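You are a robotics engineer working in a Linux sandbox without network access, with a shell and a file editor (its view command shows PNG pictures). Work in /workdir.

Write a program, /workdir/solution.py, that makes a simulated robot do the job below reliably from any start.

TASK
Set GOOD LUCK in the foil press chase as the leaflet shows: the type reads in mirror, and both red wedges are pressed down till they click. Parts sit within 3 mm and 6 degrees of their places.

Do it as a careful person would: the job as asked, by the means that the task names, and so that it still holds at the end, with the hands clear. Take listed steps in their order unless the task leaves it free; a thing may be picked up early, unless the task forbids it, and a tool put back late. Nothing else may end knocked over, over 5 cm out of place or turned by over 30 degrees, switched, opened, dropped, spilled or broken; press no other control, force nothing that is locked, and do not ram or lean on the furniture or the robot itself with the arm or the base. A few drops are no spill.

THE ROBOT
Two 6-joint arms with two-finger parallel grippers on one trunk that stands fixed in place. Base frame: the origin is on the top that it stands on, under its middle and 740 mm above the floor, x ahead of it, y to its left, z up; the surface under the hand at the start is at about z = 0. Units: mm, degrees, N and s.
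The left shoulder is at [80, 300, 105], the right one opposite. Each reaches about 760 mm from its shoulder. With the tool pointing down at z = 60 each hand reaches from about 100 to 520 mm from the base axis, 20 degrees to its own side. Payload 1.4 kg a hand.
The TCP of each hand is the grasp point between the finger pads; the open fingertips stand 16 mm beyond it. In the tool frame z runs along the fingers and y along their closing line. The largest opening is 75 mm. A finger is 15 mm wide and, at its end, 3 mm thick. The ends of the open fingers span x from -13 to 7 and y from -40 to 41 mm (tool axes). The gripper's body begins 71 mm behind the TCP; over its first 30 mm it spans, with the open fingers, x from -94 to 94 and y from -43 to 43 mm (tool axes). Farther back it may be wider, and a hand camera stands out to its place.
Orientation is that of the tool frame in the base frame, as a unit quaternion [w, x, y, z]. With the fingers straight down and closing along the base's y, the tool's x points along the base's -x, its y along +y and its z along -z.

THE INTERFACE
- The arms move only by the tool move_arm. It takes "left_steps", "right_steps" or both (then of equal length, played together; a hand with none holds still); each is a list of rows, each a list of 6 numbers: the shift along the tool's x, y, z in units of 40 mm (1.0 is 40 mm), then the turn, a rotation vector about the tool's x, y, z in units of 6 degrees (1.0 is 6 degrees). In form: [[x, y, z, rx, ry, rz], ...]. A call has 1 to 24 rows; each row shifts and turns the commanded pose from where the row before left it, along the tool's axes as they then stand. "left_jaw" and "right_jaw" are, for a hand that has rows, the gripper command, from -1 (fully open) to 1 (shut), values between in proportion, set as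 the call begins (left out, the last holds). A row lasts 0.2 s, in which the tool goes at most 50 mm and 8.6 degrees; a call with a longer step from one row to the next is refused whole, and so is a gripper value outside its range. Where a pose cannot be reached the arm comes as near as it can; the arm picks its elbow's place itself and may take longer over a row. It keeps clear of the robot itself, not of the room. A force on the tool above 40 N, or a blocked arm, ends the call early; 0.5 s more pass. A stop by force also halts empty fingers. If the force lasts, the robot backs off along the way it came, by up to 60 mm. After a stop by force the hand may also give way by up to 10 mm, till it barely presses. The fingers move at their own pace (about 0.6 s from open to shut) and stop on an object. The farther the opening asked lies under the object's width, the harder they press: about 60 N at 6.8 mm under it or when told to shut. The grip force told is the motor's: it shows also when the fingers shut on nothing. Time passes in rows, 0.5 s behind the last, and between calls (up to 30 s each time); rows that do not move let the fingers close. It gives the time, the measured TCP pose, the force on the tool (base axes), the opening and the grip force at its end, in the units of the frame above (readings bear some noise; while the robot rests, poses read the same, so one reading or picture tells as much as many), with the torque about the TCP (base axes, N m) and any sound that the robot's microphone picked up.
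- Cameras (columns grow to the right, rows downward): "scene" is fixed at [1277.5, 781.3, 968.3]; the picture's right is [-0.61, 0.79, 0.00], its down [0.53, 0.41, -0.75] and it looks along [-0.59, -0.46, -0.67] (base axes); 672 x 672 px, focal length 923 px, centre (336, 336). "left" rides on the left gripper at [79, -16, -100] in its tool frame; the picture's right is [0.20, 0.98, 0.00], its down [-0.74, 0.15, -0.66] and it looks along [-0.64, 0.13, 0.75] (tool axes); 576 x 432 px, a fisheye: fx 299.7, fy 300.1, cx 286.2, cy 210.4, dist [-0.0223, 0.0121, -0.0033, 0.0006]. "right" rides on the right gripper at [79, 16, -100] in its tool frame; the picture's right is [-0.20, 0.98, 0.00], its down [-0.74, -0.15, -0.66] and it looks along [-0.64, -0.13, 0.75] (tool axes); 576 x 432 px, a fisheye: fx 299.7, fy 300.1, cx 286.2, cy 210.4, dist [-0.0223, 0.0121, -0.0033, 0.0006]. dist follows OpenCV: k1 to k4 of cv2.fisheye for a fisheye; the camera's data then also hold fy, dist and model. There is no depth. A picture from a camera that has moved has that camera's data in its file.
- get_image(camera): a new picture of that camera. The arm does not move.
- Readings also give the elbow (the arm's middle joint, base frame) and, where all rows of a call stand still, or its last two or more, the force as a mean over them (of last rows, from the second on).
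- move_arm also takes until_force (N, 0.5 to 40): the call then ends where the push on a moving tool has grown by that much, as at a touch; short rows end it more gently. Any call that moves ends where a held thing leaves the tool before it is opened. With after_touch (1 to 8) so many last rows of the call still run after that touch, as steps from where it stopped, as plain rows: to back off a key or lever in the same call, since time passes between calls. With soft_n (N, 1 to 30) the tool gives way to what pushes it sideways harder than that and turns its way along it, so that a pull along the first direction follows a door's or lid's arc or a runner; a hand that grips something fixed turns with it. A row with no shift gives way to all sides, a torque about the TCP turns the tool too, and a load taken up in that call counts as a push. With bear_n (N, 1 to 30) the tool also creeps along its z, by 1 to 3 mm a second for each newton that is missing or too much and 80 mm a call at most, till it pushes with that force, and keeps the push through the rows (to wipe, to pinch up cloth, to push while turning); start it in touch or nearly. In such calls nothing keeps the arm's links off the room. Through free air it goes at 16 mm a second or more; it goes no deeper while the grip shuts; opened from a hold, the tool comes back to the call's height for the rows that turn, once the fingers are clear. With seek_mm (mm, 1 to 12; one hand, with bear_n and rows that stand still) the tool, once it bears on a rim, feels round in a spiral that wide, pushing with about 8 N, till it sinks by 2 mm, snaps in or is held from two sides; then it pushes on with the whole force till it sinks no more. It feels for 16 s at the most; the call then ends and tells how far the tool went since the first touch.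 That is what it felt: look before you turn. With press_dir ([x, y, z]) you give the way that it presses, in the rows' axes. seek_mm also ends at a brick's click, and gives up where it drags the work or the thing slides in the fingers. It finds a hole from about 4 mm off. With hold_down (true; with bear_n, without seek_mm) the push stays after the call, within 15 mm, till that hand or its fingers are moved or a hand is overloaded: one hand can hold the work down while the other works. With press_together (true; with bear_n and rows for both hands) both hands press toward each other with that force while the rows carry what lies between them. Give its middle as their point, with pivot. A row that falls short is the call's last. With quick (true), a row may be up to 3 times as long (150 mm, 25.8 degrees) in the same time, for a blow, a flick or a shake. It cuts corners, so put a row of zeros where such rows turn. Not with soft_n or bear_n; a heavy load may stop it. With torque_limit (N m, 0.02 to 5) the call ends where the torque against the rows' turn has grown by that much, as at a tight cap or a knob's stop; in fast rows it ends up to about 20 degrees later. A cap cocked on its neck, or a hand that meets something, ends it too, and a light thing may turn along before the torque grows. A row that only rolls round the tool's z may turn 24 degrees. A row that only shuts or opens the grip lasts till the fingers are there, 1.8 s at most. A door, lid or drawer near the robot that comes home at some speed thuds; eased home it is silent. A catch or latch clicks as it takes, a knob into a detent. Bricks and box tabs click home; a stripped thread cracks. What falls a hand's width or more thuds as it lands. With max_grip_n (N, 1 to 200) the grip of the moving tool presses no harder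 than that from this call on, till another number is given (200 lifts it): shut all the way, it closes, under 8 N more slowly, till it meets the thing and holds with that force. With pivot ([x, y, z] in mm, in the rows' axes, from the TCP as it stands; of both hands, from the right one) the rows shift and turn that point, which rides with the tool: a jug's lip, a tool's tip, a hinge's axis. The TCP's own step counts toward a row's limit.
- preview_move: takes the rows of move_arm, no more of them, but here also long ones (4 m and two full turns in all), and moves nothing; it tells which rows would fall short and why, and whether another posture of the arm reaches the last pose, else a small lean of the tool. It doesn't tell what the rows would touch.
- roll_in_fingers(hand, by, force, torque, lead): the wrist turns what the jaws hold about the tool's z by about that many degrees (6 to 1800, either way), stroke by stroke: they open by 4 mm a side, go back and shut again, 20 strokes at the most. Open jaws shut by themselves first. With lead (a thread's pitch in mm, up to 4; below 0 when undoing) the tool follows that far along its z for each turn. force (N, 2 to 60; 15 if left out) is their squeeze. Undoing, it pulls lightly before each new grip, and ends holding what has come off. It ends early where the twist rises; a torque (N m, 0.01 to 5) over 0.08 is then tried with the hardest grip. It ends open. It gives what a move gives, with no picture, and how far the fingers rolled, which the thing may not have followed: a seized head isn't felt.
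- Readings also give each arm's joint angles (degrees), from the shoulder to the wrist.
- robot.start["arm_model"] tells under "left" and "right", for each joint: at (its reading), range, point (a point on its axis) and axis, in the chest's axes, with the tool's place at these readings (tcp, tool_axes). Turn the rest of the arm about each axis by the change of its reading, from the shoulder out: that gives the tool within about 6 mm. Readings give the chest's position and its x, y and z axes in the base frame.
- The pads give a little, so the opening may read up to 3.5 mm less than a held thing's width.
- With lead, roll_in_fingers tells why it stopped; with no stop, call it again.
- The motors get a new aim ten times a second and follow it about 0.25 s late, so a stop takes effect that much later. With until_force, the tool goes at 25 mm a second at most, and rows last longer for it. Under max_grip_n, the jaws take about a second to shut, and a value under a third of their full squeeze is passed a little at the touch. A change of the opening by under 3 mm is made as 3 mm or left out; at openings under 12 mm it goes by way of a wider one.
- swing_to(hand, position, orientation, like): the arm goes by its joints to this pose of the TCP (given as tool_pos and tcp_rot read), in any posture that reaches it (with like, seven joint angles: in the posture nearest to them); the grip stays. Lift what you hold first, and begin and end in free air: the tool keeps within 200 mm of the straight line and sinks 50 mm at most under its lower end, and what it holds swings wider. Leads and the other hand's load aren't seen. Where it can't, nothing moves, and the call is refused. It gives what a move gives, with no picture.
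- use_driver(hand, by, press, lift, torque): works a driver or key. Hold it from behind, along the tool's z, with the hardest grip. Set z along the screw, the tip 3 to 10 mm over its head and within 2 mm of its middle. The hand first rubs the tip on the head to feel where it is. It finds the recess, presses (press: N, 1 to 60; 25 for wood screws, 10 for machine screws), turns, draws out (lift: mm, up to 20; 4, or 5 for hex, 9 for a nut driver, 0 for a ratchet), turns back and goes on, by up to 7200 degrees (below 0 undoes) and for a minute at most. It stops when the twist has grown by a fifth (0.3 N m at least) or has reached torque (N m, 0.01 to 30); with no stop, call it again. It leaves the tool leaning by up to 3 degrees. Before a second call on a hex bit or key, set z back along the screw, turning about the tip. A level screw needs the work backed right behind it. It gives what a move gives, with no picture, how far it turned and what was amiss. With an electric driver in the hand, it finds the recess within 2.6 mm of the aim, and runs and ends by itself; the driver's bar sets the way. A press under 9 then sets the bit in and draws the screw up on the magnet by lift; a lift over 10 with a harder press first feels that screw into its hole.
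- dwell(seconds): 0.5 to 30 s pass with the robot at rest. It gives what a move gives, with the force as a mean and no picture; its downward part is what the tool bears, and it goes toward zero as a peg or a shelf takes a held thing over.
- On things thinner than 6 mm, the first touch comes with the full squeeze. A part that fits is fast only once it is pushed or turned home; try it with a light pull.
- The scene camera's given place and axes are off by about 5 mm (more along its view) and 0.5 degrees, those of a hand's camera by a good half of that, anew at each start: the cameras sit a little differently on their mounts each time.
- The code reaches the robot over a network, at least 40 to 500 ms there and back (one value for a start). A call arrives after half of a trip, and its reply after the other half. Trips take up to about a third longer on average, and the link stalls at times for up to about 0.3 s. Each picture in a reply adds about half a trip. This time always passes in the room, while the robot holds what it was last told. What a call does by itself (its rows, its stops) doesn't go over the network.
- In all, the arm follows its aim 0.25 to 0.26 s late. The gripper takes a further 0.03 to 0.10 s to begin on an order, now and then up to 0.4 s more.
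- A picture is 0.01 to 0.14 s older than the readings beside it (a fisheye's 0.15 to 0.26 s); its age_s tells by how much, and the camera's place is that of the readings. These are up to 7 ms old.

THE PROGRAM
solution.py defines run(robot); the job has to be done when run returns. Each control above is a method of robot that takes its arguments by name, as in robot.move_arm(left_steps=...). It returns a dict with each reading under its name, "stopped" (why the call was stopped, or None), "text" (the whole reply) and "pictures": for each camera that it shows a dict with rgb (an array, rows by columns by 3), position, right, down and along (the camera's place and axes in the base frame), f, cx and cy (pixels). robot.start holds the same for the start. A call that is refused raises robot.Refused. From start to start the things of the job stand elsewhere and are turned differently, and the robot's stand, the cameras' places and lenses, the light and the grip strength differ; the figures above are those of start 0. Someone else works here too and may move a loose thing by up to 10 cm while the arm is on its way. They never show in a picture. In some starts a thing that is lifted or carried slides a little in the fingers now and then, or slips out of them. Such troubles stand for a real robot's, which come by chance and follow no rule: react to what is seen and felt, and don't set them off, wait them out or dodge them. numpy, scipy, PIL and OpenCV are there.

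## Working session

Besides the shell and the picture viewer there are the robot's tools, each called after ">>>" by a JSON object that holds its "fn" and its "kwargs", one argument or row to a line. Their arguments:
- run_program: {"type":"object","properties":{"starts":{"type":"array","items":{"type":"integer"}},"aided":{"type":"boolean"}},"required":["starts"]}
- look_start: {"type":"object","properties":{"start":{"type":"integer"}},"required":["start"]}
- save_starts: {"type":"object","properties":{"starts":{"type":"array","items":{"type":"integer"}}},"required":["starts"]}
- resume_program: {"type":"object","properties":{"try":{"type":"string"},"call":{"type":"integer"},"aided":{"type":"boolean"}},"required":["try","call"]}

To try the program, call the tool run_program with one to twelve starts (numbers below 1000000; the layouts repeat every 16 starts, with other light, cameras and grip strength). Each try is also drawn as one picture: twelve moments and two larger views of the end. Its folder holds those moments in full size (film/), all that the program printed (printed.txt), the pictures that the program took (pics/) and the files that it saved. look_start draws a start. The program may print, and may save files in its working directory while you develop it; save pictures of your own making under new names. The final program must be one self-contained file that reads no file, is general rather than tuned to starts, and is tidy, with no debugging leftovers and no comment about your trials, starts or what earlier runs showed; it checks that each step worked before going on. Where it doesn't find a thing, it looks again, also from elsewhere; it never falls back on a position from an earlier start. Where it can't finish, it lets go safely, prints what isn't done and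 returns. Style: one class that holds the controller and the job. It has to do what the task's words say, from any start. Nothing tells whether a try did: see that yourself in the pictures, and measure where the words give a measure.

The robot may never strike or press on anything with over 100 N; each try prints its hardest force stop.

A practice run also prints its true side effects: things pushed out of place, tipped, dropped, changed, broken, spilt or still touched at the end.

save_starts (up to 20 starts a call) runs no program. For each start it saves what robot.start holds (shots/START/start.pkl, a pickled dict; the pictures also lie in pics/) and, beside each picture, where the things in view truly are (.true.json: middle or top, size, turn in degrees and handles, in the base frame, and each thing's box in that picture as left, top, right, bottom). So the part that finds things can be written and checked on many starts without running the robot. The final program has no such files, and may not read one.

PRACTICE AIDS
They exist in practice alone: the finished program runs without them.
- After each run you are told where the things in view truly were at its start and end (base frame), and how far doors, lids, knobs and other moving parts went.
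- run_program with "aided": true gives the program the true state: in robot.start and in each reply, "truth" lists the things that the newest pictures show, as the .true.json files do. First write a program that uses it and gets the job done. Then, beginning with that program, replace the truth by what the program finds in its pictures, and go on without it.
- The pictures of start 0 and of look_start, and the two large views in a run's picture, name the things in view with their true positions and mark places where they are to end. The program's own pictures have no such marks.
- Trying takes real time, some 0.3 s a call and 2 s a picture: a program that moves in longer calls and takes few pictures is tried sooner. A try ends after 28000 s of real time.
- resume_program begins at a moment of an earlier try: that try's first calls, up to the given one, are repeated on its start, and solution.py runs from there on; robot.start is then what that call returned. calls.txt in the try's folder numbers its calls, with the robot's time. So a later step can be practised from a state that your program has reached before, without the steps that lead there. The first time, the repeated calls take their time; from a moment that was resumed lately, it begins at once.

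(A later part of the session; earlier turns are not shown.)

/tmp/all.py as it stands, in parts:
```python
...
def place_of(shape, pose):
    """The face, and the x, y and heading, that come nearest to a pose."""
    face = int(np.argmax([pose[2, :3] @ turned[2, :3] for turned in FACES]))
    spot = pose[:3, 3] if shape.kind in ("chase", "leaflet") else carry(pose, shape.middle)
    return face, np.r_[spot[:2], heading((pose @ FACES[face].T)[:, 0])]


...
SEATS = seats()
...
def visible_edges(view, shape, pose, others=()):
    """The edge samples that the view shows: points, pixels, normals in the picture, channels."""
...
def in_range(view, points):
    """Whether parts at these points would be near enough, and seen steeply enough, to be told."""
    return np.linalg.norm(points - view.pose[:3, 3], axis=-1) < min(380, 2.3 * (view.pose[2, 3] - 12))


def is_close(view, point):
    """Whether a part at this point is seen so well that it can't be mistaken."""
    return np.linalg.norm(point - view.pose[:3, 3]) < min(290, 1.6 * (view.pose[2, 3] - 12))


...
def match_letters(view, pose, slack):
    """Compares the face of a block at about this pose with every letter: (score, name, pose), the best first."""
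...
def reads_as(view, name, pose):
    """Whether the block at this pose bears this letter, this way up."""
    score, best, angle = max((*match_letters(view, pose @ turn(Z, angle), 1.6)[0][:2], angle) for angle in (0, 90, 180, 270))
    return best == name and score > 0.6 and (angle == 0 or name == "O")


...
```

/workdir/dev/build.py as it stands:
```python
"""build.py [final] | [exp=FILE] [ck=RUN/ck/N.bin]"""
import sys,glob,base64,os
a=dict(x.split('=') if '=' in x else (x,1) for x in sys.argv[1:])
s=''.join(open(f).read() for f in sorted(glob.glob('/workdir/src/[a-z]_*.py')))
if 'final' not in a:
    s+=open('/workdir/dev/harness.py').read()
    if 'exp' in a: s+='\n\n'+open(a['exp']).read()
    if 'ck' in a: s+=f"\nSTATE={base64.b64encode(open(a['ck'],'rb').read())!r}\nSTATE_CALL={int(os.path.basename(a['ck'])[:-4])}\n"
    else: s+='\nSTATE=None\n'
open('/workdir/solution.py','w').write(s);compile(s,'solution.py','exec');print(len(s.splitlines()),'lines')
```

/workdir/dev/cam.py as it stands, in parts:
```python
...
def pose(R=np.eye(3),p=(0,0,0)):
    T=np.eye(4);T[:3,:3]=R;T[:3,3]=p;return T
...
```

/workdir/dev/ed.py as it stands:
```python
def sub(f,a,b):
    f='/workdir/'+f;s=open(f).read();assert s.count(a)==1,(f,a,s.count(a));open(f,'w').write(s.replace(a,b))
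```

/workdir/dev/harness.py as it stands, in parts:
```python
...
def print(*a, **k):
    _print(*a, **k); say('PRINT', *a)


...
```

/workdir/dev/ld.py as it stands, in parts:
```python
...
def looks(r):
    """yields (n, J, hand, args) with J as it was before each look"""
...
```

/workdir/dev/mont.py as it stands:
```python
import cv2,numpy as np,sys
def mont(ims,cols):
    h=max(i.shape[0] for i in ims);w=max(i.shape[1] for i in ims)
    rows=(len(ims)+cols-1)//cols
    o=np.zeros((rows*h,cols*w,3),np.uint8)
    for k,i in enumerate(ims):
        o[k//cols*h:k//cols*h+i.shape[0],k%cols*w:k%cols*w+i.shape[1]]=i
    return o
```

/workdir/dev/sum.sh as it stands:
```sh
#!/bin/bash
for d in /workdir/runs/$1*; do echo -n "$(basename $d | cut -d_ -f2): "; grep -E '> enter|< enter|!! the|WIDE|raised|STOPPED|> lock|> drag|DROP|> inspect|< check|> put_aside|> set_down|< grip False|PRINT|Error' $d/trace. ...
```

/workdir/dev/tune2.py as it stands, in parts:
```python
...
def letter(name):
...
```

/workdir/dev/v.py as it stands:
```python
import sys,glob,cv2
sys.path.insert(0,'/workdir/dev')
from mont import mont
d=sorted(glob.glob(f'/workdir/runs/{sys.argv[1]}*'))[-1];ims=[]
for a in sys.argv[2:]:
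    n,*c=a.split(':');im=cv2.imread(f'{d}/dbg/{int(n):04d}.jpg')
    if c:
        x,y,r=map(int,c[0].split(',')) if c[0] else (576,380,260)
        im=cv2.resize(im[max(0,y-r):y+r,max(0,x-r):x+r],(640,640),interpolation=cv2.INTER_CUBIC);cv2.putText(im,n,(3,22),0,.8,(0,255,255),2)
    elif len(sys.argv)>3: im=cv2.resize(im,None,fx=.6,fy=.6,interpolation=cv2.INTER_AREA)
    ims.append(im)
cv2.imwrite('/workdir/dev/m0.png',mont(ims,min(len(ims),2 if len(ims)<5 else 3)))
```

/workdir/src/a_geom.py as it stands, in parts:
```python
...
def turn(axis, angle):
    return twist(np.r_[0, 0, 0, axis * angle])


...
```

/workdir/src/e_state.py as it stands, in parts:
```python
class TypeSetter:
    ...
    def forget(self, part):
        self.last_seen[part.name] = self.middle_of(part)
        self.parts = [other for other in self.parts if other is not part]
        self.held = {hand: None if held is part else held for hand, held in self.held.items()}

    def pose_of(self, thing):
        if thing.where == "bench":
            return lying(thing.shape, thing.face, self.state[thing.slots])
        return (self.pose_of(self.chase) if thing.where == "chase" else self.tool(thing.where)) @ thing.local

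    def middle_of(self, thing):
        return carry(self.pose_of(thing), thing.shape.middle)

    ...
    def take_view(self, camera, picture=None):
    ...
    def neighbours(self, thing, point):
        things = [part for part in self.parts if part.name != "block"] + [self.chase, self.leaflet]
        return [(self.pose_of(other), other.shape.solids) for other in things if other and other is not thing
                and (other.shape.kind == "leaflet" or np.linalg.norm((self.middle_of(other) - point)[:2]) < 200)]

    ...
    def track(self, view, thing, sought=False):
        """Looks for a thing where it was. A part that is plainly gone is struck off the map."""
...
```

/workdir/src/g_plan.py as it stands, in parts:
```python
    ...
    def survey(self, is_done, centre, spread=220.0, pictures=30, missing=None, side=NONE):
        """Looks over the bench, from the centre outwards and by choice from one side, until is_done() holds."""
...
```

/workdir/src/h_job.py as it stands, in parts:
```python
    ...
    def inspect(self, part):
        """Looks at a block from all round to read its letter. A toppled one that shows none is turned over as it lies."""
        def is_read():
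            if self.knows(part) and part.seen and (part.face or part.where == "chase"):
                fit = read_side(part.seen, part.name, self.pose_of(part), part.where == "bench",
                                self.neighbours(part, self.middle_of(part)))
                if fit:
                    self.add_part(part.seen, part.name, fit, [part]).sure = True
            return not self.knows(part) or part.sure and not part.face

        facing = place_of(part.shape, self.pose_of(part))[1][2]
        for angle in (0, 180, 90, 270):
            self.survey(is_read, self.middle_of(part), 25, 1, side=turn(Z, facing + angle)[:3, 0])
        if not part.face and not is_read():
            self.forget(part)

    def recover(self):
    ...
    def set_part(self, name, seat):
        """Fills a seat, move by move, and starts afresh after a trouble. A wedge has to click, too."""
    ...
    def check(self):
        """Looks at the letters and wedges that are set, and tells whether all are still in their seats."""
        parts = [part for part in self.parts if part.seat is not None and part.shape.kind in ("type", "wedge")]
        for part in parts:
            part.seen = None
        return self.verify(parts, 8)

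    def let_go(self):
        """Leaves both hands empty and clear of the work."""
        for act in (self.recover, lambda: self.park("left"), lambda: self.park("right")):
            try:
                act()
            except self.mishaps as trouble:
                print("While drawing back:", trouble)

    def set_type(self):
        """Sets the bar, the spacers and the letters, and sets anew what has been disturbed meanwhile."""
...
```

>>> {"fn": "run_program", "kwargs": {
  "starts": [99,102,104,105,106,107,108,109,110,111]
}}

```text
start 99: the program ran to its end; ended at 859 s after 508 calls; force stops 0; side effects: none; picture: runs/038_start99/film.png
truly, at the start (base frame, mm): line spacing bar middle [204.0, 118.0, 5.0], turned -29.0 degrees; end spacer middle [449.0, -510.0, 10.0], turned 30.0 degrees; letter g type block middle [308.0, -87.0, 12.0], turned 57.0 degrees; letter o type block middle [112.0, -30.0, 12.0], turned -150.0 degrees; letter o type block middle [466.0, -347.0, 12.0], turned -165.0 degrees; letter d type block middle [619.0, -521.0, 12.0], turned -119.0 degrees; end spacer middle [460.0, -158.0, 10.0], turned -2.0 degrees; letter l type block middle [162.0, -111.0, 12.0], turned 34.0 degrees; letter u type block middle [555.0, -245.0, 12.0], turned -148.0 degrees; letter c type block middle [497.0, -187.0, 12.0], turned -74.0 degrees; letter k type block middle [352.0, -57.0, 12.0], turned 169.0 degrees; locking wedge middle [707.0, -346.0, 7.0], turned 90.0 degrees; locking wedge middle [473.0, -560.0, 7.0], turned -27.0 degrees; letter t type block middle [516.0, -361.0, 12.0], turned -49.0 degrees; letter e type block middle [205.0, -134.0, 12.0], turned -45.0 degrees; leaflet middle [518.0, 58.0, 133.0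], turned -50.0 degrees
truly, at the end (base frame, mm): line spacing bar middle [343.0, -222.0, 11.0], turned -45.0 degrees; end spacer middle [364.0, -275.0, 16.0], turned -45.0 degrees; letter g type block middle [384.0, -232.0, 18.0], turned -45.0 degrees; letter o type block middle [351.0, -200.0, 18.0], turned 135.0 degrees; letter o type block middle [368.0, -216.0, 18.0], turned 135.0 degrees; letter d type block middle [336.0, -184.0, 18.0], turned -45.0 degrees; end spacer middle [396.0, -244.0, 16.0], turned -45.0 degrees; letter l type block middle [353.0, -264.0, 18.0], turned -45.0 degrees; letter u type block middle [338.0, -249.0, 18.0], turned -45.0 degrees; letter c type block middle [322.0, -233.0, 18.0], turned -45.0 degrees; letter k type block middle [306.0, -217.0, 18.0], turned -45.0 degrees; locking wedge middle [291.0, -202.0, 17.0], turned -45.0 degrees; locking wedge middle [322.0, -171.0, 17.0], turned -45.0 degrees; letter e type block middle [205.0, -134.0, 12.0], turned -45.0 degrees; letter t type block middle [516.0, -361.0, 12.0], turned -49.0 degrees; leaflet middle [518.0, 58.0, 133.0], turned -50.0 degrees
GOOD LUCK is set, and both wedges have clicked.

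start 102: the program ran to its end; ended at 1079 s after 541 calls; force stops 0; side effects: none; picture: runs/038_start102/film.png
truly, at the start (base frame, mm): line spacing bar middle [126.0, -69.0, 5.0], turned 91.0 degrees; end spacer middle [373.0, -320.0, 10.0], turned -36.0 degrees; letter g type block middle [330.0, -336.0, 12.0], turned 103.0 degrees; letter o type block middle [300.0, 166.0, 12.0], turned -97.0 degrees; letter o type block middle [217.0, -102.0, 12.0], turned -66.0 degrees; letter d type block middle [261.0, -463.0, 12.0], turned 83.0 degrees; letter l type block middle [391.0, -147.0, 12.0], turned -136.0 degrees; letter u type block middle [442.0, -254.0, 12.0], turned -41.0 degrees; letter c type block middle [138.0, 68.0, 12.0], turned 83.0 degrees; letter k type block middle [204.0, -37.0, 12.0], turned 148.0 degrees; locking wedge middle [426.0, -374.0, 7.0], turned 112.0 degrees; locking wedge middle [199.0, -548.0, 7.0], turned 119.0 degrees; letter t type block middle [310.0, -420.0, 12.0], turned -94.0 degrees; leaflet middle [611.0, -250.0, 133.0], turned -78.0 degrees; letter e type block middle [250.0, -40.0, 12.0], turned -90.0 degrees
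truly, at the end (base frame, mm): line spacing bar middle [285.0, -200.0, 11.0], turned 90.0 degrees; end spacer middle [307.0, -252.0, 16.0], turned -90.0 degrees; letter g type block middle [307.0, -235.0, 18.0], turned -90.0 degrees; letter o type block middle [307.0, -190.0, 18.0], turned -90.0 degrees; letter o type block middle [307.0, -213.0, 18.0], turned -90.0 degrees; letter d type block middle [307.0, -168.0, 18.0], turned -90.0 degrees; end spacer middle [263.0, -252.0, 16.0], turned -90.0 degrees; letter l type block middle [263.0, -237.0, 18.0], turned -90.0 degrees; letter u type block middle [263.0, -215.0, 18.0], turned -90.0 degrees; letter c type block middle [263.0, -193.0, 18.0], turned -90.0 degrees; letter k type block middle [263.0, -169.0, 18.0], turned -90.0 degrees; locking wedge middle [307.0, -149.0, 17.0], turned 90.0 degrees; locking wedge middle [263.0, -149.0, 17.0], turned 91.0 degrees; letter t type block middle [310.0, -420.0, 12.0], turned -94.0 degrees; letter e type block middle [250.0, -40.0, 12.0], turned -90.0 degrees; leaflet middle [611.0, -250.0, 133.0], turned -78.0 degrees
GOOD LUCK is set, and both wedges have clicked.

start 104: the program ran to its end; ended at 746 s after 469 calls; force stops 0; side effects: none; picture: runs/038_start104/film.png
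truly, at the start (base frame, mm): line spacing bar middle [126.0, 181.0, 5.0], turned 173.0 degrees; end spacer middle [305.0, -271.0, 10.0], turned 123.0 degrees; letter g type block middle [384.0, -1.0, 12.0], turned -71.0 degrees; letter o type block middle [420.0, 396.0, 12.0], turned 61.0 degrees; letter o type block middle [375.0, 163.0, 12.0], turned -89.0 degrees; letter d type block middle [179.0, 101.0, 12.0], turned 161.0 degrees; end spacer middle [109.0, -169.0, 10.0], turned -147.0 degrees; letter l type block middle [223.0, 355.0, 12.0], turned 104.0 degrees; letter u type block middle [310.0, -89.0, 12.0], turned 169.0 degrees; letter c type block middle [365.0, 388.0, 12.0], turned 105.0 degrees; letter k type block middle [354.0, 260.0, 12.0], turned 20.0 degrees; locking wedge middle [174.0, -180.0, 7.0], turned -24.0 degrees; locking wedge middle [400.0, -119.0, 7.0], turned 19.0 degrees; letter t type block middle [310.0, -170.0, 12.0], turned -94.0 degrees; letter e type block middle [250.0, 210.0, 12.0], turned -90.0 degrees; leaflet middle [610.0, 58.0, 133.0], turned -90.0 degrees
truly, at the end (base frame, mm): line spacing bar middle [285.0, 50.0, 11.0], turned 90.0 degrees; end spacer middle [307.0, -2.0, 16.0], turned -90.0 degrees; letter g type block middle [307.0, 15.0, 18.0], turned -90.0 degrees; letter o type block middle [307.0, 60.0, 18.0], turned -90.0 degrees; letter o type block middle [307.0, 37.0, 18.0], turned -90.0 degrees; letter d type block middle [307.0, 82.0, 18.0], turned -90.0 degrees; end spacer middle [263.0, -2.0, 16.0], turned -90.0 degrees; letter l type block middle [263.0, 13.0, 18.0], turned -90.0 degrees; letter u type block middle [263.0, 35.0, 18.0], turned -90.0 degrees; letter c type block middle [263.0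, 57.0, 18.0], turned -90.0 degrees; letter k type block middle [263.0, 81.0, 18.0], turned -90.0 degrees; locking wedge middle [263.0, 101.0, 17.0], turned -90.0 degrees; locking wedge middle [307.0, 101.0, 17.0], turned -90.0 degrees; letter e type block middle [250.0, 210.0, 12.0], turned -90.0 degrees; letter t type block middle [310.0, -170.0, 12.0], turned -94.0 degrees; leaflet middle [610.0, 58.0, 133.0], turned -90.0 degrees
GOOD LUCK is set, and both wedges have clicked.

start 105: the program ran to its end; ended at 989 s after 478 calls; force stops 0; side effects: none; picture: runs/038_start105/film.png
truly, at the start (base frame, mm): line spacing bar middle [300.0, 310.0, 5.0], turned -39.0 degrees; end spacer middle [405.0, -100.0, 10.0], turned 138.0 degrees; letter g type block middle [421.0, 309.0, 12.0], turned 90.0 degrees; letter o type block middle [150.0, 22.0, 12.0], turned -2.0 degrees; letter o type block middle [403.0, -355.0, 12.0], turned 93.0 degrees; letter d type block middle [149.0, 87.0, 12.0], turned -24.0 degrees; end spacer middle [280.0, -296.0, 10.0], turned 39.0 degrees; letter l type block middle [95.0, 151.0, 12.0], turned 24.0 degrees; letter u type block middle [422.0, -195.0, 12.0], turned -52.0 degrees; letter c type block middle [156.0, 225.0, 12.0], turned 83.0 degrees; letter k type block middle [482.0, 220.0, 12.0], turned -47.0 degrees; locking wedge middle [188.0, 150.0, 7.0], turned 11.0 degrees; locking wedge middle [279.0, -139.0, 7.0], turned 61.0 degrees; letter t type block middle [310.0, -220.0, 12.0], turned -94.0 degrees; letter e type block middle [250.0, 160.0, 12.0], turned -90.0 degrees; leaflet middle [596.0, -89.0, 133.0], turned -91.0 degrees
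truly, at the end (base frame, mm): line spacing bar middle [285.0, 0.0, 11.0], turned -90.0 degrees; end spacer middle [263.0, -52.0, 16.0], turned -90.0 degrees; letter g type block middle [307.0, -35.0, 18.0], turned -90.0 degrees; letter o type block middle [307.0, -13.0, 18.0], turned 90.0 degrees; letter o type block middle [307.0, 10.0, 18.0], turned 90.0 degrees; letter d type block middle [307.0, 32.0, 18.0], turned -90.0 degrees; end spacer middle [307.0, -52.0, 16.0], turned 90.0 degrees; letter l type block middle [263.0, -37.0, 18.0], turned -90.0 degrees; letter u type block middle [263.0, -15.0, 18.0], turned -90.0 degrees; letter c type block middle [263.0, 7.0, 18.0], turned -90.0 degrees; letter k type block middle [263.0, 31.0, 18.0], turned -90.0 degrees; locking wedge middle [263.0, 51.0, 17.0], turned 89.0 degrees; locking wedge middle [307.0, 51.0, 17.0], turned -91.0 degrees; letter t type block middle [310.0, -220.0, 12.0], turned -94.0 degrees; letter e type block middle [250.0, 160.0, 12.0], turned -90.0 degrees; leaflet middle [596.0, -89.0, 133.0], turned -91.0 degrees
GOOD LUCK is set, and both wedges have clicked.

start 106: the program ran to its end; ended at 856 s after 534 calls; force stops 0; side effects: none; picture: runs/038_start106/film.png
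truly, at the start (base frame, mm): line spacing bar middle [154.0, 209.0, 5.0], turned 66.0 degrees; end spacer middle [235.0, -243.0, 10.0], turned -150.0 degrees; letter g type block middle [462.0, -47.0, 12.0], turned -24.0 degrees; letter o type block middle [378.0, -13.0, 12.0], turned -111.0 degrees; letter o type block middle [306.0, -333.0, 12.0], turned -131.0 degrees; letter d type block middle [81.0, -58.0, 12.0], turned 113.0 degrees; end spacer middle [410.0, -297.0, 10.0], turned -148.0 degrees; letter l type block middle [425.0, -1.0, 12.0], turned 88.0 degrees; letter u type block middle [369.0, -130.0, 12.0], turned -48.0 degrees; letter c type block middle [405.0, 118.0, 12.0], turned 6.0 degrees; letter k type block middle [189.0, 1.0, 12.0], turned -166.0 degrees; locking wedge middle [240.0, -133.0, 7.0], turned 167.0 degrees; locking wedge middle [194.0, -194.0, 7.0], turned 21.0 degrees; letter t type block middle [310.0, -220.0, 12.0], turned -94.0 degrees; letter e type block middle [250.0, 160.0, 12.0], turned -90.0 degrees; leaflet middle [610.0, 50.0, 133.0], turned -86.0 degrees
truly, at the end (base frame, mm): line spacing bar middle [285.0, 0.0, 11.0], turned -90.0 degrees; end spacer middle [307.0, -52.0, 16.0], turned -90.0 degrees; letter g type block middle [307.0, -35.0, 18.0], turned -90.0 degrees; letter o type block middle [307.0, 10.0, 18.0], turned -90.0 degrees; letter o type block middle [307.0, -13.0, 18.0], turned -90.0 degrees; letter d type block middle [307.0, 32.0, 18.0], turned -90.0 degrees; end spacer middle [263.0, -52.0, 16.0], turned -90.0 degrees; letter l type block middle [263.0, -37.0, 18.0], turned -90.0 degrees; letter u type block middle [263.0, -15.0, 18.0], turned -90.0 degrees; letter c type block middle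 [263.0, 7.0, 18.0], turned -90.0 degrees; letter k type block middle [263.0, 31.0, 18.0], turned -90.0 degrees; locking wedge middle [263.0, 51.0, 17.0], turned -90.0 degrees; locking wedge middle [307.0, 51.0, 17.0], turned 90.0 degrees; letter t type block middle [310.0, -220.0, 12.0], turned -94.0 degrees; letter e type block middle [250.0, 160.0, 12.0], turned -90.0 degrees; leaflet middle [610.0, 50.0, 133.0], turned -86.0 degrees
GOOD LUCK is set, and both wedges have clicked.

start 107: the program ran to its end; ended at 1046 s after 511 calls; force stops 0; side effects: none; picture: runs/038_start107/film.png
truly, at the start (base frame, mm): line spacing bar middle [178.0, -62.0, 5.0], turned -174.0 degrees; end spacer middle [466.0, -27.0, 10.0], turned -71.0 degrees; letter g type block middle [194.0, -144.0, 12.0], turned -107.0 degrees; letter o type block middle [390.0, -17.0, 12.0], turned -51.0 degrees; letter o type block middle [337.0, -9.0, 12.0], turned -87.0 degrees; letter d type block middle [611.0, -202.0, 12.0], turned -56.0 degrees; end spacer middle [665.0, -62.0, 10.0], turned -62.0 degrees; letter l type block middle [302.0, -203.0, 12.0], turned 14.0 degrees; letter u type block middle [480.0, -264.0, 12.0], turned 45.0 degrees; letter c type block middle [165.0, 1.0, 12.0], turned -120.0 degrees; letter k type block middle [415.0, -266.0, 12.0], turned 82.0 degrees; locking wedge middle [541.0, -19.0, 7.0], turned 99.0 degrees; locking wedge middle [560.0, -119.0, 7.0], turned -54.0 degrees; leaflet middle [472.0, 169.0, 133.0], turned 8.0 degrees; letter e type block middle [240.0, -150.0, 12.0], turned 0.0 degrees; letter t type block middle [620.0, -90.0, 12.0], turned -4.0 degrees
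truly, at the end (base frame, mm): line spacing bar middle [400.0, -115.0, 11.0], turned -180.0 degrees; end spacer middle [452.0, -93.0, 16.0], turned -180.0 degrees; letter g type block middle [435.0, -93.0, 18.0], turned 0.0 degrees; letter o type block middle [413.0, -93.0, 18.0], turned 0.0 degrees; letter o type block middle [390.0, -93.0, 18.0], turned 180.0 degrees; letter d type block middle [368.0, -93.0, 18.0], turned 0.0 degrees; end spacer middle [452.0, -137.0, 16.0], turned 0.0 degrees; letter l type block middle [437.0, -137.0, 18.0], turned 0.0 degrees; letter u type block middle [415.0, -137.0, 18.0], turned 0.0 degrees; letter c type block middle [393.0, -137.0, 18.0], turned 0.0 degrees; letter k type block middle [369.0, -137.0, 18.0], turned 0.0 degrees; locking wedge middle [349.0, -137.0, 17.0], turned 180.0 degrees; locking wedge middle [349.0, -93.0, 17.0], turned -180.0 degrees; letter e type block middle [240.0, -150.0, 12.0], turned 0.0 degrees; leaflet middle [472.0, 169.0, 133.0], turned 8.0 degrees; leaflet middle [400.0, 621.0, 133.0], turned -180.0 degrees
GOOD LUCK is set, and both wedges have clicked.

start 108: the program ran to its end; ended at 1156 s after 572 calls; force stops 0; side effects: none; picture: runs/038_start108/film.png
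truly, at the start (base frame, mm): line spacing bar middle [194.0, 108.0, 5.0], turned -89.0 degrees; end spacer middle [258.0, -254.0, 10.0], turned 103.0 degrees; letter g type block middle [123.0, 125.0, 12.0], turned 86.0 degrees; letter o type block middle [380.0, 276.0, 12.0], turned -63.0 degrees; letter o type block middle [336.0, -297.0, 12.0], turned 175.0 degrees; letter d type block middle [226.0, -138.0, 12.0], turned 38.0 degrees; end spacer middle [305.0, 143.0, 10.0], turned 33.0 degrees; letter l type block middle [226.0, -210.0, 12.0], turned -44.0 degrees; letter u type block middle [392.0, -2.0, 12.0], turned -164.0 degrees; letter c type block middle [139.0, 198.0, 12.0], turned -12.0 degrees; letter k type block middle [223.0, 328.0, 12.0], turned -169.0 degrees; locking wedge middle [378.0, -102.0, 7.0], turned 116.0 degrees; locking wedge middle [352.0, -193.0, 7.0], turned 171.0 degrees; letter t type block middle [310.0, -220.0, 12.0], turned -94.0 degrees; letter e type block middle [250.0, 160.0, 12.0], turned -90.0 degrees; leaflet middle [554.0, 3.0, 133.0], turned -83.0 degrees
truly, at the end (base frame, mm): line spacing bar middle [285.0, 0.0, 11.0], turned -90.0 degrees; end spacer middle [263.0, -52.0, 16.0], turned 90.0 degrees; letter g type block middle [307.0, -35.0, 18.0], turned -90.0 degrees; letter o type block middle [307.0, 10.0, 18.0], turned -90.0 degrees; letter o type block middle [307.0, -13.0, 18.0], turned -90.0 degrees; letter d type block middle [307.0, 32.0, 18.0], turned -90.0 degrees; end spacer middle [307.0, -52.0, 16.0], turned -90.0 degrees; letter l type block middle [263.0, -37.0, 18.0], turned -90.0 degrees; letter u type block middle [263.0, -15.0, 18.0], turned -90.0 degrees; letter c type block middle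 [263.0, 7.0, 18.0], turned -90.0 degrees; letter k type block middle [263.0, 31.0, 18.0], turned -90.0 degrees; locking wedge middle [307.0, 51.0, 17.0], turned 91.0 degrees; locking wedge middle [263.0, 51.0, 17.0], turned -90.0 degrees; letter t type block middle [310.0, -220.0, 12.0], turned -94.0 degrees; letter e type block middle [250.0, 160.0, 12.0], turned -90.0 degrees; leaflet middle [554.0, 3.0, 133.0], turned -83.0 degrees
GOOD LUCK is set, and both wedges have clicked.

start 109: the program ran to its end; ended at 1315 s after 792 calls; force stops 0; side effects: none; picture: runs/038_start109/film.png
truly, at the start (base frame, mm): line spacing bar middle [589.0, 315.0, 5.0], turned -9.0 degrees; end spacer middle [309.0, 220.0, 10.0], turned 20.0 degrees; letter g type block middle [514.0, 72.0, 12.0], turned 160.0 degrees; letter o type block middle [449.0, 331.0, 12.0], turned -107.0 degrees; letter o type block middle [471.0, 287.0, 12.0], turned 73.0 degrees; letter d type block middle [230.0, 323.0, 12.0], turned 87.0 degrees; end spacer middle [307.0, 115.0, 10.0], turned 172.0 degrees; letter l type block middle [659.0, 187.0, 12.0], turned 104.0 degrees; letter u type block middle [65.0, 123.0, 12.0], turned -174.0 degrees; letter c type block middle [753.0, 182.0, 12.0], turned 179.0 degrees; letter k type block middle [711.0, 153.0, 12.0], turned 99.0 degrees; locking wedge middle [113.0, 43.0, 7.0], turned 131.0 degrees; locking wedge middle [137.0, 183.0, 7.0], turned -154.0 degrees; leaflet middle [440.0, -133.0, 133.0], turned 171.0 degrees; letter t type block middle [230.0, 140.0, 12.0], turned 176.0 degrees; letter e type block middle [610.0, 200.0, 12.0], turned 180.0 degrees
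truly, at the end (base frame, mm): line spacing bar middle [450.0, 165.0, 11.0], turned 0.0 degrees; end spacer middle [398.0, 187.0, 16.0], turned 0.0 degrees; letter g type block middle [415.0, 143.0, 18.0], turned 180.0 degrees; letter o type block middle [460.0, 143.0, 18.0], turned -180.0 degrees; letter o type block middle [437.0, 143.0, 18.0], turned 180.0 degrees; letter d type block middle [483.0, 143.0, 18.0], turned 180.0 degrees; end spacer middle [398.0, 143.0, 16.0], turned 180.0 degrees; letter l type block middle [413.0, 187.0, 18.0], turned 180.0 degrees; letter u type block middle [435.0, 187.0, 18.0], turned 180.0 degrees; letter c type block middle [753.0, 182.0, 12.0], turned 179.0 degrees; letter k type block middle [711.0, 153.0, 12.0], turned 99.0 degrees; locking wedge middle [113.0, 43.0, 7.0], turned 131.0 degrees; locking wedge middle [137.0, 183.0, 7.0], turned -154.0 degrees; letter t type block middle [230.0, 140.0, 12.0], turned 176.0 degrees; leaflet middle [440.0, -133.0, 133.0], turned 171.0 degrees; leaflet middle [450.0, -571.0, 133.0], turned 0.0 degrees
Stopped: the C: it did not get into its seat
Not done: C, K, wedge, wedge

start 110: the program ran to its end; ended at 806 s after 532 calls; force stops 0; side effects: none; picture: runs/038_start110/film.png
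truly, at the start (base frame, mm): line spacing bar middle [349.0, 146.0, 5.0], turned -41.0 degrees; end spacer middle [371.0, -109.0, 10.0], turned -30.0 degrees; letter g type block middle [111.0, 228.0, 12.0], turned -72.0 degrees; letter o type block middle [403.0, -10.0, 12.0], turned -4.0 degrees; letter o type block middle [138.0, 2.0, 12.0], turned 105.0 degrees; letter d type block middle [356.0, -356.0, 12.0], turned -68.0 degrees; end spacer middle [139.0, -90.0, 10.0], turned 17.0 degrees; letter l type block middle [251.0, -168.0, 12.0], turned -148.0 degrees; letter u type block middle [424.0, -295.0, 12.0], turned -10.0 degrees; letter c type block middle [145.0, 104.0, 12.0], turned -117.0 degrees; letter k type block middle [258.0, 325.0, 12.0], turned 90.0 degrees; locking wedge middle [244.0, -353.0, 7.0], turned -91.0 degrees; locking wedge middle [372.0, -57.0, 7.0], turned -69.0 degrees; letter t type block middle [260.0, -220.0, 12.0], turned -94.0 degrees; letter e type block middle [200.0, 160.0, 12.0], turned -90.0 degrees; leaflet middle [562.0, 49.0, 133.0], turned -97.0 degrees
truly, at the end (base frame, mm): line spacing bar middle [235.0, 0.0, 11.0], turned -90.0 degrees; end spacer middle [213.0, -52.0, 16.0], turned 90.0 degrees; letter g type block middle [257.0, -35.0, 18.0], turned -90.0 degrees; letter o type block middle [257.0, -13.0, 18.0], turned 90.0 degrees; letter o type block middle [257.0, 10.0, 18.0], turned 90.0 degrees; letter d type block middle [257.0, 32.0, 18.0], turned -90.0 degrees; end spacer middle [257.0, -52.0, 16.0], turned 90.0 degrees; letter l type block middle [213.0, -37.0, 18.0], turned -90.0 degrees; letter u type block middle [213.0, -15.0, 18.0], turned -90.0 degrees; letter c type block middle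 [213.0, 7.0, 18.0], turned -90.0 degrees; letter k type block middle [213.0, 31.0, 18.0], turned -90.0 degrees; locking wedge middle [213.0, 51.0, 17.0], turned 90.0 degrees; locking wedge middle [257.0, 51.0, 17.0], turned 90.0 degrees; letter t type block middle [260.0, -220.0, 12.0], turned -94.0 degrees; letter e type block middle [200.0, 160.0, 12.0], turned -90.0 degrees; leaflet middle [562.0, 49.0, 133.0], turned -97.0 degrees
GOOD LUCK is set, and both wedges have clicked.

start 111: the program ran to its end; ended at 976 s after 489 calls; force stops 0; side effects: none; picture: runs/038_start111/film.png
truly, at the start (base frame, mm): line spacing bar middle [115.0, 16.0, 5.0], turned 54.0 degrees; end spacer middle [279.0, -355.0, 10.0], turned -145.0 degrees; letter g type block middle [412.0, 287.0, 12.0], turned -77.0 degrees; letter o type block middle [393.0, -88.0, 12.0], turned -145.0 degrees; letter o type block middle [394.0, 216.0, 12.0], turned -173.0 degrees; letter d type block middle [280.0, -165.0, 12.0], turned 86.0 degrees; end spacer middle [351.0, -273.0, 10.0], turned 1.0 degrees; letter l type block middle [434.0, 103.0, 12.0], turned 174.0 degrees; letter u type block middle [487.0, -214.0, 12.0], turned 141.0 degrees; letter c type block middle [359.0, -9.0, 12.0], turned 8.0 degrees; letter k type block middle [108.0, 131.0, 12.0], turned -48.0 degrees; locking wedge middle [439.0, -11.0, 7.0], turned -115.0 degrees; locking wedge middle [313.0, 148.0, 7.0], turned -155.0 degrees; letter t type block middle [310.0, -220.0, 12.0], turned -94.0 degrees; letter e type block middle [250.0, 160.0, 12.0], turned -90.0 degrees; leaflet middle [577.0, 70.0, 133.0], turned -89.0 degrees
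truly, at the end (base frame, mm): line spacing bar middle [285.0, 0.0, 11.0], turned 90.0 degrees; end spacer middle [263.0, -52.0, 16.0], turned -90.0 degrees; letter g type block middle [307.0, -35.0, 18.0], turned -90.0 degrees; letter o type block middle [307.0, -13.0, 18.0], turned -90.0 degrees; letter o type block middle [307.0, 10.0, 18.0], turned 90.0 degrees; letter d type block middle [307.0, 32.0, 18.0], turned -90.0 degrees; end spacer middle [307.0, -52.0, 16.0], turned 90.0 degrees; letter l type block middle [263.0, -37.0, 18.0], turned -90.0 degrees; letter u type block middle [263.0, -15.0, 18.0], turned -90.0 degrees; letter c type block middle [263.0, 7.0, 18.0], turned -90.0 degrees; letter k type block middle [263.0, 31.0, 18.0], turned -90.0 degrees; locking wedge middle [307.0, 51.0, 17.0], turned 90.0 degrees; locking wedge middle [263.0, 51.0, 17.0], turned 90.0 degrees; letter t type block middle [310.0, -220.0, 12.0], turned -94.0 degrees; letter e type block middle [250.0, 160.0, 12.0], turned -90.0 degrees; leaflet middle [577.0, 70.0, 133.0], turned -89.0 degrees
GOOD LUCK is set, and both wedges have clicked.
```

```bash
cd /workdir; W=700 dev/sum.sh 038; sed -n '/> set_part C/,$p' runs/038_start109/trace.txt | grep -vE 'survey' | cut -c1-190 | head -60
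```

```text
start102:  bar- bar+ spacer+. spacer+ G+ O+ O+ D+ L+ U+ C+ K+ check=True.. wedge+.. wedge+ check=True OK

start104:  bar+ spacer+ spacer+ G+ O+ O+ D+ L+ U+ C+ K+ check=True(331 nogrip). wedge+.. wedge+ check=True OK

start105:  bar+ spacer+ spacer+ G+ O+ O+ D+ L+ U+. C+ K+ check=True.. wedge+.. wedge+ check=True OK

start106: . bar+ spacer+ spacer+ G+ O+ O+. D+. L+ U+ C+ K+ check=True.. wedge+.. wedge+ check=True OK

start107:  bar+ spacer+. spacer+. G+ O+ O+. D+ L+ U+. C+ K+ check=True. wedge+. wedge+! check=True OK

start108:  bar+ spacer+ spacer+. G+ O+ O+ D+ L+ U+ C+. K+ check=True. wedge+..[518 SLIP wedge][518 set_down: the wedge slipped out of the fingers]. wedge+ check=True OK

start109:  bar- bar+ spacer+ spacer+ G+ O+ O+ D+. L+ U+(drag)i(301 nogrip)(drag)i(315 nogrip)(drag)i(329 nogrip)(drag)i(343 nogrip)(drag)i(357 nogrip)(drag)i(371 nogrip)(drag)i(385 nogrip)(drag)i(399 nogrip)(drag)i(413 nogrip)(drag)i(427 nogrip)(drag)i(441 nogrip)(drag)i(455 nogrip)(drag)i(469 nogrip)(drag)i(483 nogrip)(drag)i(497 nogrip)(drag)i(511 nogrip)(drag)i(525 nogrip)(drag)i(539 nogrip)(drag)i(553 nogrip)(drag)i(567 nogrip)(drag)i(581 nogrip)(drag)i(595 nogrip)(drag)i(609 nogrip)(drag)i(623 nogrip)(drag)i(637 nogrip)(drag)i(651 nogrip)(drag)i(665 nogrip)(drag)i(679 nogrip)(drag)i(693 nogrip)(drag)i(707 nogrip)(drag)i(721 nogrip)(drag)i(735 nogrip)(drag)i(749 nogrip)(drag)i(763 nogrip)(drag)i(7

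start110:  bar+ spacer+ spacer+. G+ O+ O+ D+ L+. U+ C+ K+ check=True.. wedge+.. wedge+ check=True OK

start111:  bar+ spacer+ spacer+ G+ O+ O+(183 nogrip) D+. L+ U+ C+ K+ check=True.. wedge+.. wedge+ check=True OK

start99:  bar+ spacer+ spacer+ G+ O+ O+. D+ L+. U+ C+ K+ check=True. wedge+.. wedge+ check=True OK

[289] 450s > set_part C [ -7.1 -22.    6. ]h0
[289] 450s > plan <C> [ -7.1 -22.    6. ]h0 0
[289] < plan None cpu 1.0
[289] 450s > plan <C> [ -7.1 -22.    6. ]h0 15
[289] < plan None cpu 0.2
[289] 450s > plan <C> [ -7.1 -22.    6. ]h0 -15
[289] < plan None cpu 0.3
[289] 450s > plan <C> [ -7.1 -22.    6. ]h0 30
[289] < plan None cpu 0.2
[289] 450s > plan <C> [ -7.1 -22.    6. ]h0 -30
[289] < plan None cpu 0.2
[289] 450s > plan <C> [ -7.1 -22.    6. ]h0 42
[289] < plan None cpu 0.2
[289] 450s > plan <C> [ -7.1 -22.    6. ]h0 -42
[289] < plan None cpu 0.2
[289] 450s > drag <C>
[289] 450s > plan_drag <C>
[289] < plan_drag <left nip [13. -1. 23.] z [-0.81  0.09 -0.58] skew 4 stroke [ -3. -70.   0.]> cpu 0.2
[289] 450s > grip <C> <left nip [13. -1. 23.] z [-0.81  0.09 -0.58] skew 4 stroke [ -3. -70.   0.]>
  [292] look left [716.7 185.6  67.1]h-167 - - C   0.2s
[292] 458s > inspect <C>
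  [295] look left [649.4 144.3 142.8]h166 - - K C   0.2s
  [297] look left [650.3 140.6 135.9]h-106 C - K E C   0.5s
  [299] look left [649.9 141.5 138.2]h-105 C - K E C   0.5s
  [301] look left [669.4 300.8 144.5]h126 - - K E C   0.2s
[301] < grip False cpu 2.4
  [303] look left [669.3 301.2 142.9]h125 - - K E NEW [('C', 0, 756, 184)]  0.4s
[303] 475s > plan <C> [ -7.1 -22.    6. ]h0 0
[303] < plan None cpu 0.3
[303] 475s > plan <C> [ -7.1 -22.    6. ]h0 15
[303] < plan None cpu 0.3
[303] 475s > plan <C> [ -7.1 -22.    6. ]h0 -15
[303] < plan None cpu 0.3
[303] 475s > plan <C> [ -7.1 -22.    6. ]h0 30
[303] < plan None cpu 0.3
[303] 475s > plan <C> [ -7.1 -22.    6. ]h0 -30
[303] < plan None cpu 0.3
[303] 475s > plan <C> [ -7.1 -22.    6. ]h0 42
[303] < plan None cpu 0.3
[303] 475s > plan <C> [ -7.1 -22.    6. ]h0 -42
[303] < plan None cpu 0.3
[303] 475s > drag <C>
[303] 475s > plan_drag <C>
[303] < plan_drag <left nip [13. -1. 24.] z [-0.79  0.1  -0.61] skew 5 stroke [-48.  51.   0.]> cpu 0.3
[303] 475s > grip <C> <left nip [13. -1. 24.] z [-0.79  0.1  -0.61] skew 5 stroke [-48.  51.   0.]>
  [306] look left [715.9 188.3  62.9]h-165 - - C   0.2s
[306] 482s > inspect <C>
  [309] look left [650.  142.8 137.3]h165 - - K C   0.2s
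  [311] look left [649.3 138.6 136.8]h-105 C - K E C   0.5s
  [313] look left [648.3 140.2 137.7]h-105 C - K E C   0.5s
  [315] look left [668.8 300.2 145.2]h125 - - K E C   0.2s
[315] < grip False cpu 2.5
  [317] look left [669.  300.4 143.1]h125 - - K E NEW [('C', 0, 756, 184)]  0.5s
[317] 499s > plan <C> [ -7.1 -22.    6. ]h0 0
[317] < plan None cpu 0.2
[317] 499s > plan <C> [ -7.1 -22.    6. ]h0 15
[317] < plan None cpu 0.3
[317] 499s > plan <C> [ -7.1 -22.    6. ]h0 -15
[317] < plan None cpu 0.3
[317] 499s > plan <C> [ -7.1 -22.    6. ]h0 30
```

```bash
cd /workdir && cat > /tmp/q.py <<'EOF'
for n,J,hand,a in looks('038_start109'):
    if n>317: break
    if n<292: continue
    ps=[p for p in J.parts if p.name=='C']
    if not ps: continue
    p=ps[0];v=J.take_view(hand);m=J.middle_of(p)
    e=visible_edges(v,p.shape,J.pose_of(p),J.neighbours(p,m));J.track(v,p,True)
    print(n,v.pose[:3,3].round(),round(np.linalg.norm(m-v.pose[:3,3])),round(e.share,2),in_range(v,m),is_close(v,m),p.seen is v,reads_as(v,'C',J.pose_of(p)),[(round(s,2),k) for s,k,_ in match_letters(v,J.pose_of(p),1.6)[:2]])
EOF
dev/py /tmp/q.py; python dev/v.py 038_start109 292 295 297 301
```

```text
292 [592. 166.  62.] 173 0.92 False False True True [(0.89, 'C'), (0.68, 'O')]
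295 [525. 160. 155.] 274 0.95 True False True True [(0.91, 'C'), (0.69, 'O')]
297 [574.  80. 217.] 294 1.0 True False True True [(0.93, 'C'), (0.71, 'O')]
299 [574.  80. 219.] 295 1.0 True False True True [(0.94, 'C'), (0.75, 'O')]
301 [553. 344. 164.] 300 1.0 True False True True [(0.9, 'C'), (0.7, 'O')]
306 [592. 165.  63.] 173 0.9 False False True True [(0.89, 'C'), (0.68, 'O')]
309 [526. 159. 151.] 271 0.93 True False True True [(0.92, 'C'), (0.7, 'O')]
311 [573.  77. 217.] 296 1.0 True False True True [(0.93, 'C'), (0.72, 'O')]
313 [572.  79. 218.] 296 1.0 True False True True [(0.93, 'C'), (0.71, 'O')]
315 [553. 345. 166.] 301 1.0 True False True True [(0.9, 'C'), (0.67, 'O')]
```

View /workdir/dev/m0.png

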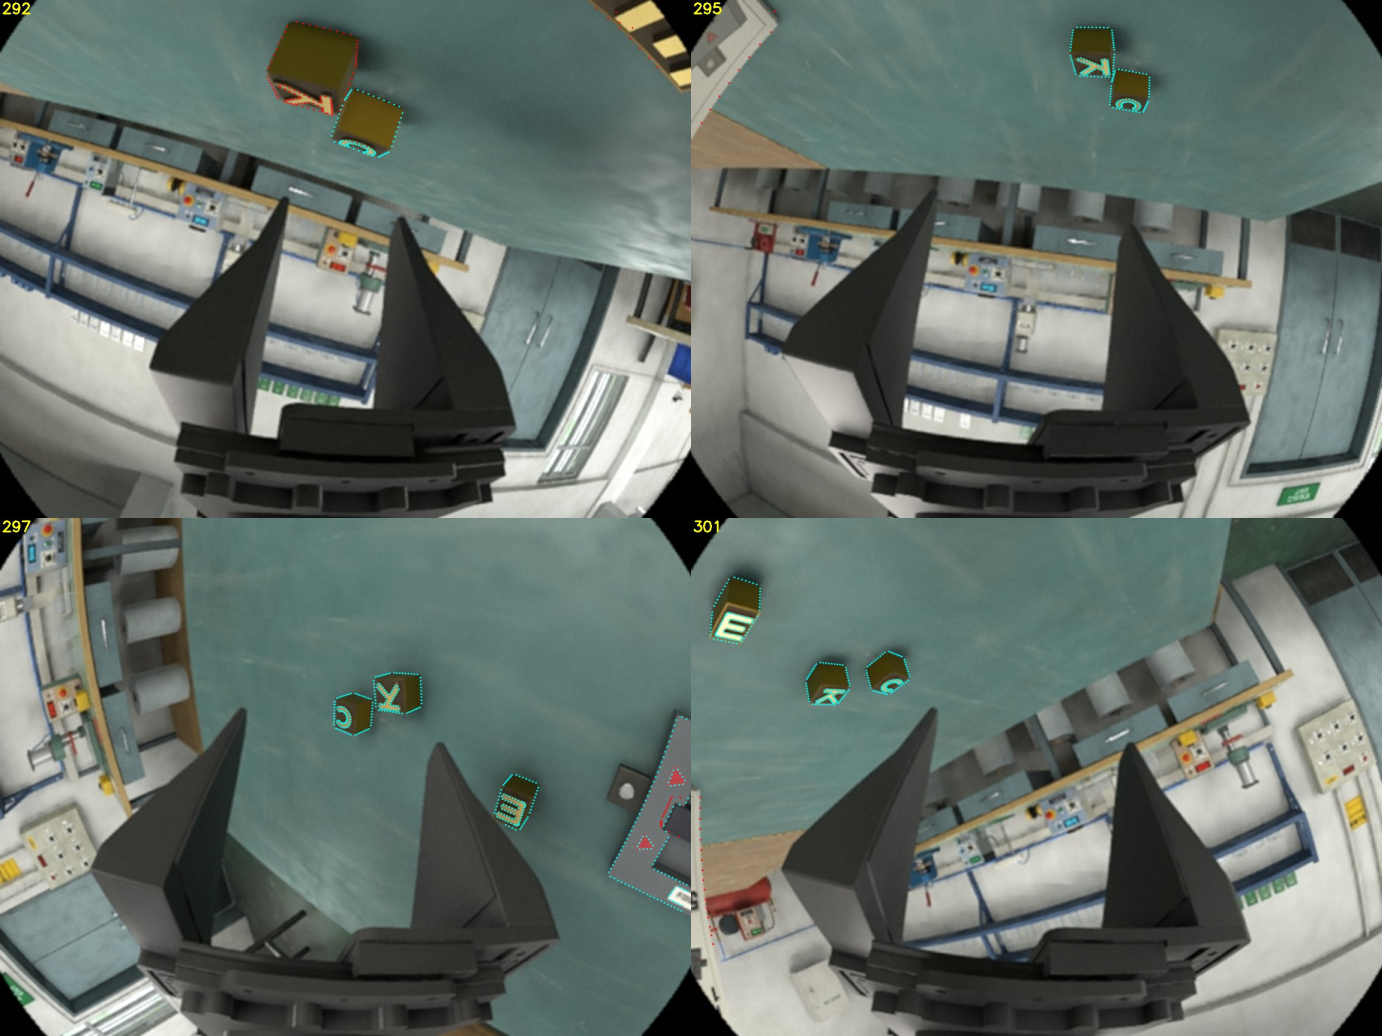

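```bash
cd /workdir && cat > /tmp/e.py <<'EOF'
exec(open('/workdir/dev/ed.py').read())
sub('src/h_job.py','''        """Looks at a block from all round to read its letter. A toppled one that shows none is turned over as it lies."""
''','''        """Looks at a block from all round, till its letter has been read from close by or in three pictures.

        A toppled one that shows no letter is turned over as it lies."""
''')
sub('src/h_job.py','''        facing = place_of(part.shape, self.pose_of(part))[1][2]
        for angle in (0, 180, 90, 270):
            self.survey(is_read, self.middle_of(part), 25, 1, side=turn(Z, facing + angle)[:3, 0])
        if not part.face and not is_read():
            self.forget(part)
''','''        facing, sightings = place_of(part.shape, self.pose_of(part))[1][2], 0
        for angle in (0, 180, 90, 270):
            before = part.seen
            self.survey(is_read, self.middle_of(part), 25, 1, side=turn(Z, facing + angle)[:3, 0])
            sightings += part.seen is not before
        part.sure |= sightings > 2
        if not part.face and not is_read():
            self.forget(part)
''')
EOF
python /tmp/e.py; ls runs/038_start109/ck; cat > dev/x12.py <<'EOF'
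def experiment(J):
    J.set_type()
    for name, seat in SEATS[-2:]:
        J.set_part(name, seat)
    J.check()
    J.let_go()
EOF
python dev/build.py exp=dev/x12.py ck=runs/038_start109/ck/289.bin
```

```text
118.bin
145.bin
172.bin
198.bin
222.bin
263.bin
27.bin
289.bin
66.bin
92.bin
2313 lines
```

>>> {"fn": "resume_program", "kwargs": {
  "try": "038_start109",
  "call": 289
}}

```text
start 109: the program ran to its end; ended at 898 s after 305 calls; force stops 0; side effects: none; picture: runs/039_start109/film.png
truly, at the start (base frame, mm): line spacing bar middle [589.0, 315.0, 5.0], turned -9.0 degrees; end spacer middle [309.0, 220.0, 10.0], turned 20.0 degrees; letter g type block middle [514.0, 72.0, 12.0], turned 160.0 degrees; letter o type block middle [449.0, 331.0, 12.0], turned -107.0 degrees; letter o type block middle [471.0, 287.0, 12.0], turned 73.0 degrees; letter d type block middle [230.0, 323.0, 12.0], turned 87.0 degrees; end spacer middle [307.0, 115.0, 10.0], turned 172.0 degrees; letter l type block middle [659.0, 187.0, 12.0], turned 104.0 degrees; letter u type block middle [65.0, 123.0, 12.0], turned -174.0 degrees; letter c type block middle [753.0, 182.0, 12.0], turned 179.0 degrees; letter k type block middle [711.0, 153.0, 12.0], turned 99.0 degrees; locking wedge middle [113.0, 43.0, 7.0], turned 131.0 degrees; locking wedge middle [137.0, 183.0, 7.0], turned -154.0 degrees; leaflet middle [440.0, -133.0, 133.0], turned 171.0 degrees; letter t type block middle [230.0, 140.0, 12.0], turned 176.0 degrees; letter e type block middle [610.0, 200.0, 12.0], turned 180.0 degrees
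truly, at the end (base frame, mm): line spacing bar middle [450.0, 165.0, 11.0], turned 0.0 degrees; end spacer middle [398.0, 187.0, 16.0], turned 0.0 degrees; letter g type block middle [415.0, 143.0, 18.0], turned 180.0 degrees; letter o type block middle [460.0, 143.0, 18.0], turned 180.0 degrees; letter o type block middle [437.0, 143.0, 18.0], turned 180.0 degrees; letter d type block middle [482.0, 143.0, 18.0], turned 180.0 degrees; end spacer middle [398.0, 143.0, 16.0], turned 180.0 degrees; letter l type block middle [413.0, 187.0, 18.0], turned -180.0 degrees; letter u type block middle [435.0, 187.0, 18.0], turned -180.0 degrees; letter c type block middle [457.0, 187.0, 18.0], turned -180.0 degrees; letter k type block middle [480.0, 187.0, 18.0], turned -180.0 degrees; locking wedge middle [501.0, 143.0, 17.0], turned 0.0 degrees; locking wedge middle [501.0, 187.0, 17.0], turned 0.0 degrees; letter t type block middle [230.0, 140.0, 12.0], turned 176.0 degrees; leaflet middle [440.0, -133.0, 133.0], turned 171.0 degrees; leaflet middle [450.0, -571.0, 133.0], turned 0.0 degrees
```

```bash
cd /workdir; W=500 dev/sum.sh 039; cp -r src dev/src_ctx9b; python dev/build.py
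```

```text
start109: (drag)i(301 nogrip)(drag)i(329 nogrip)(343 nogrip)i(354 nogrip). C+. K+ check=True.. wedge+.. wedge+ check=True

2304 lines
```

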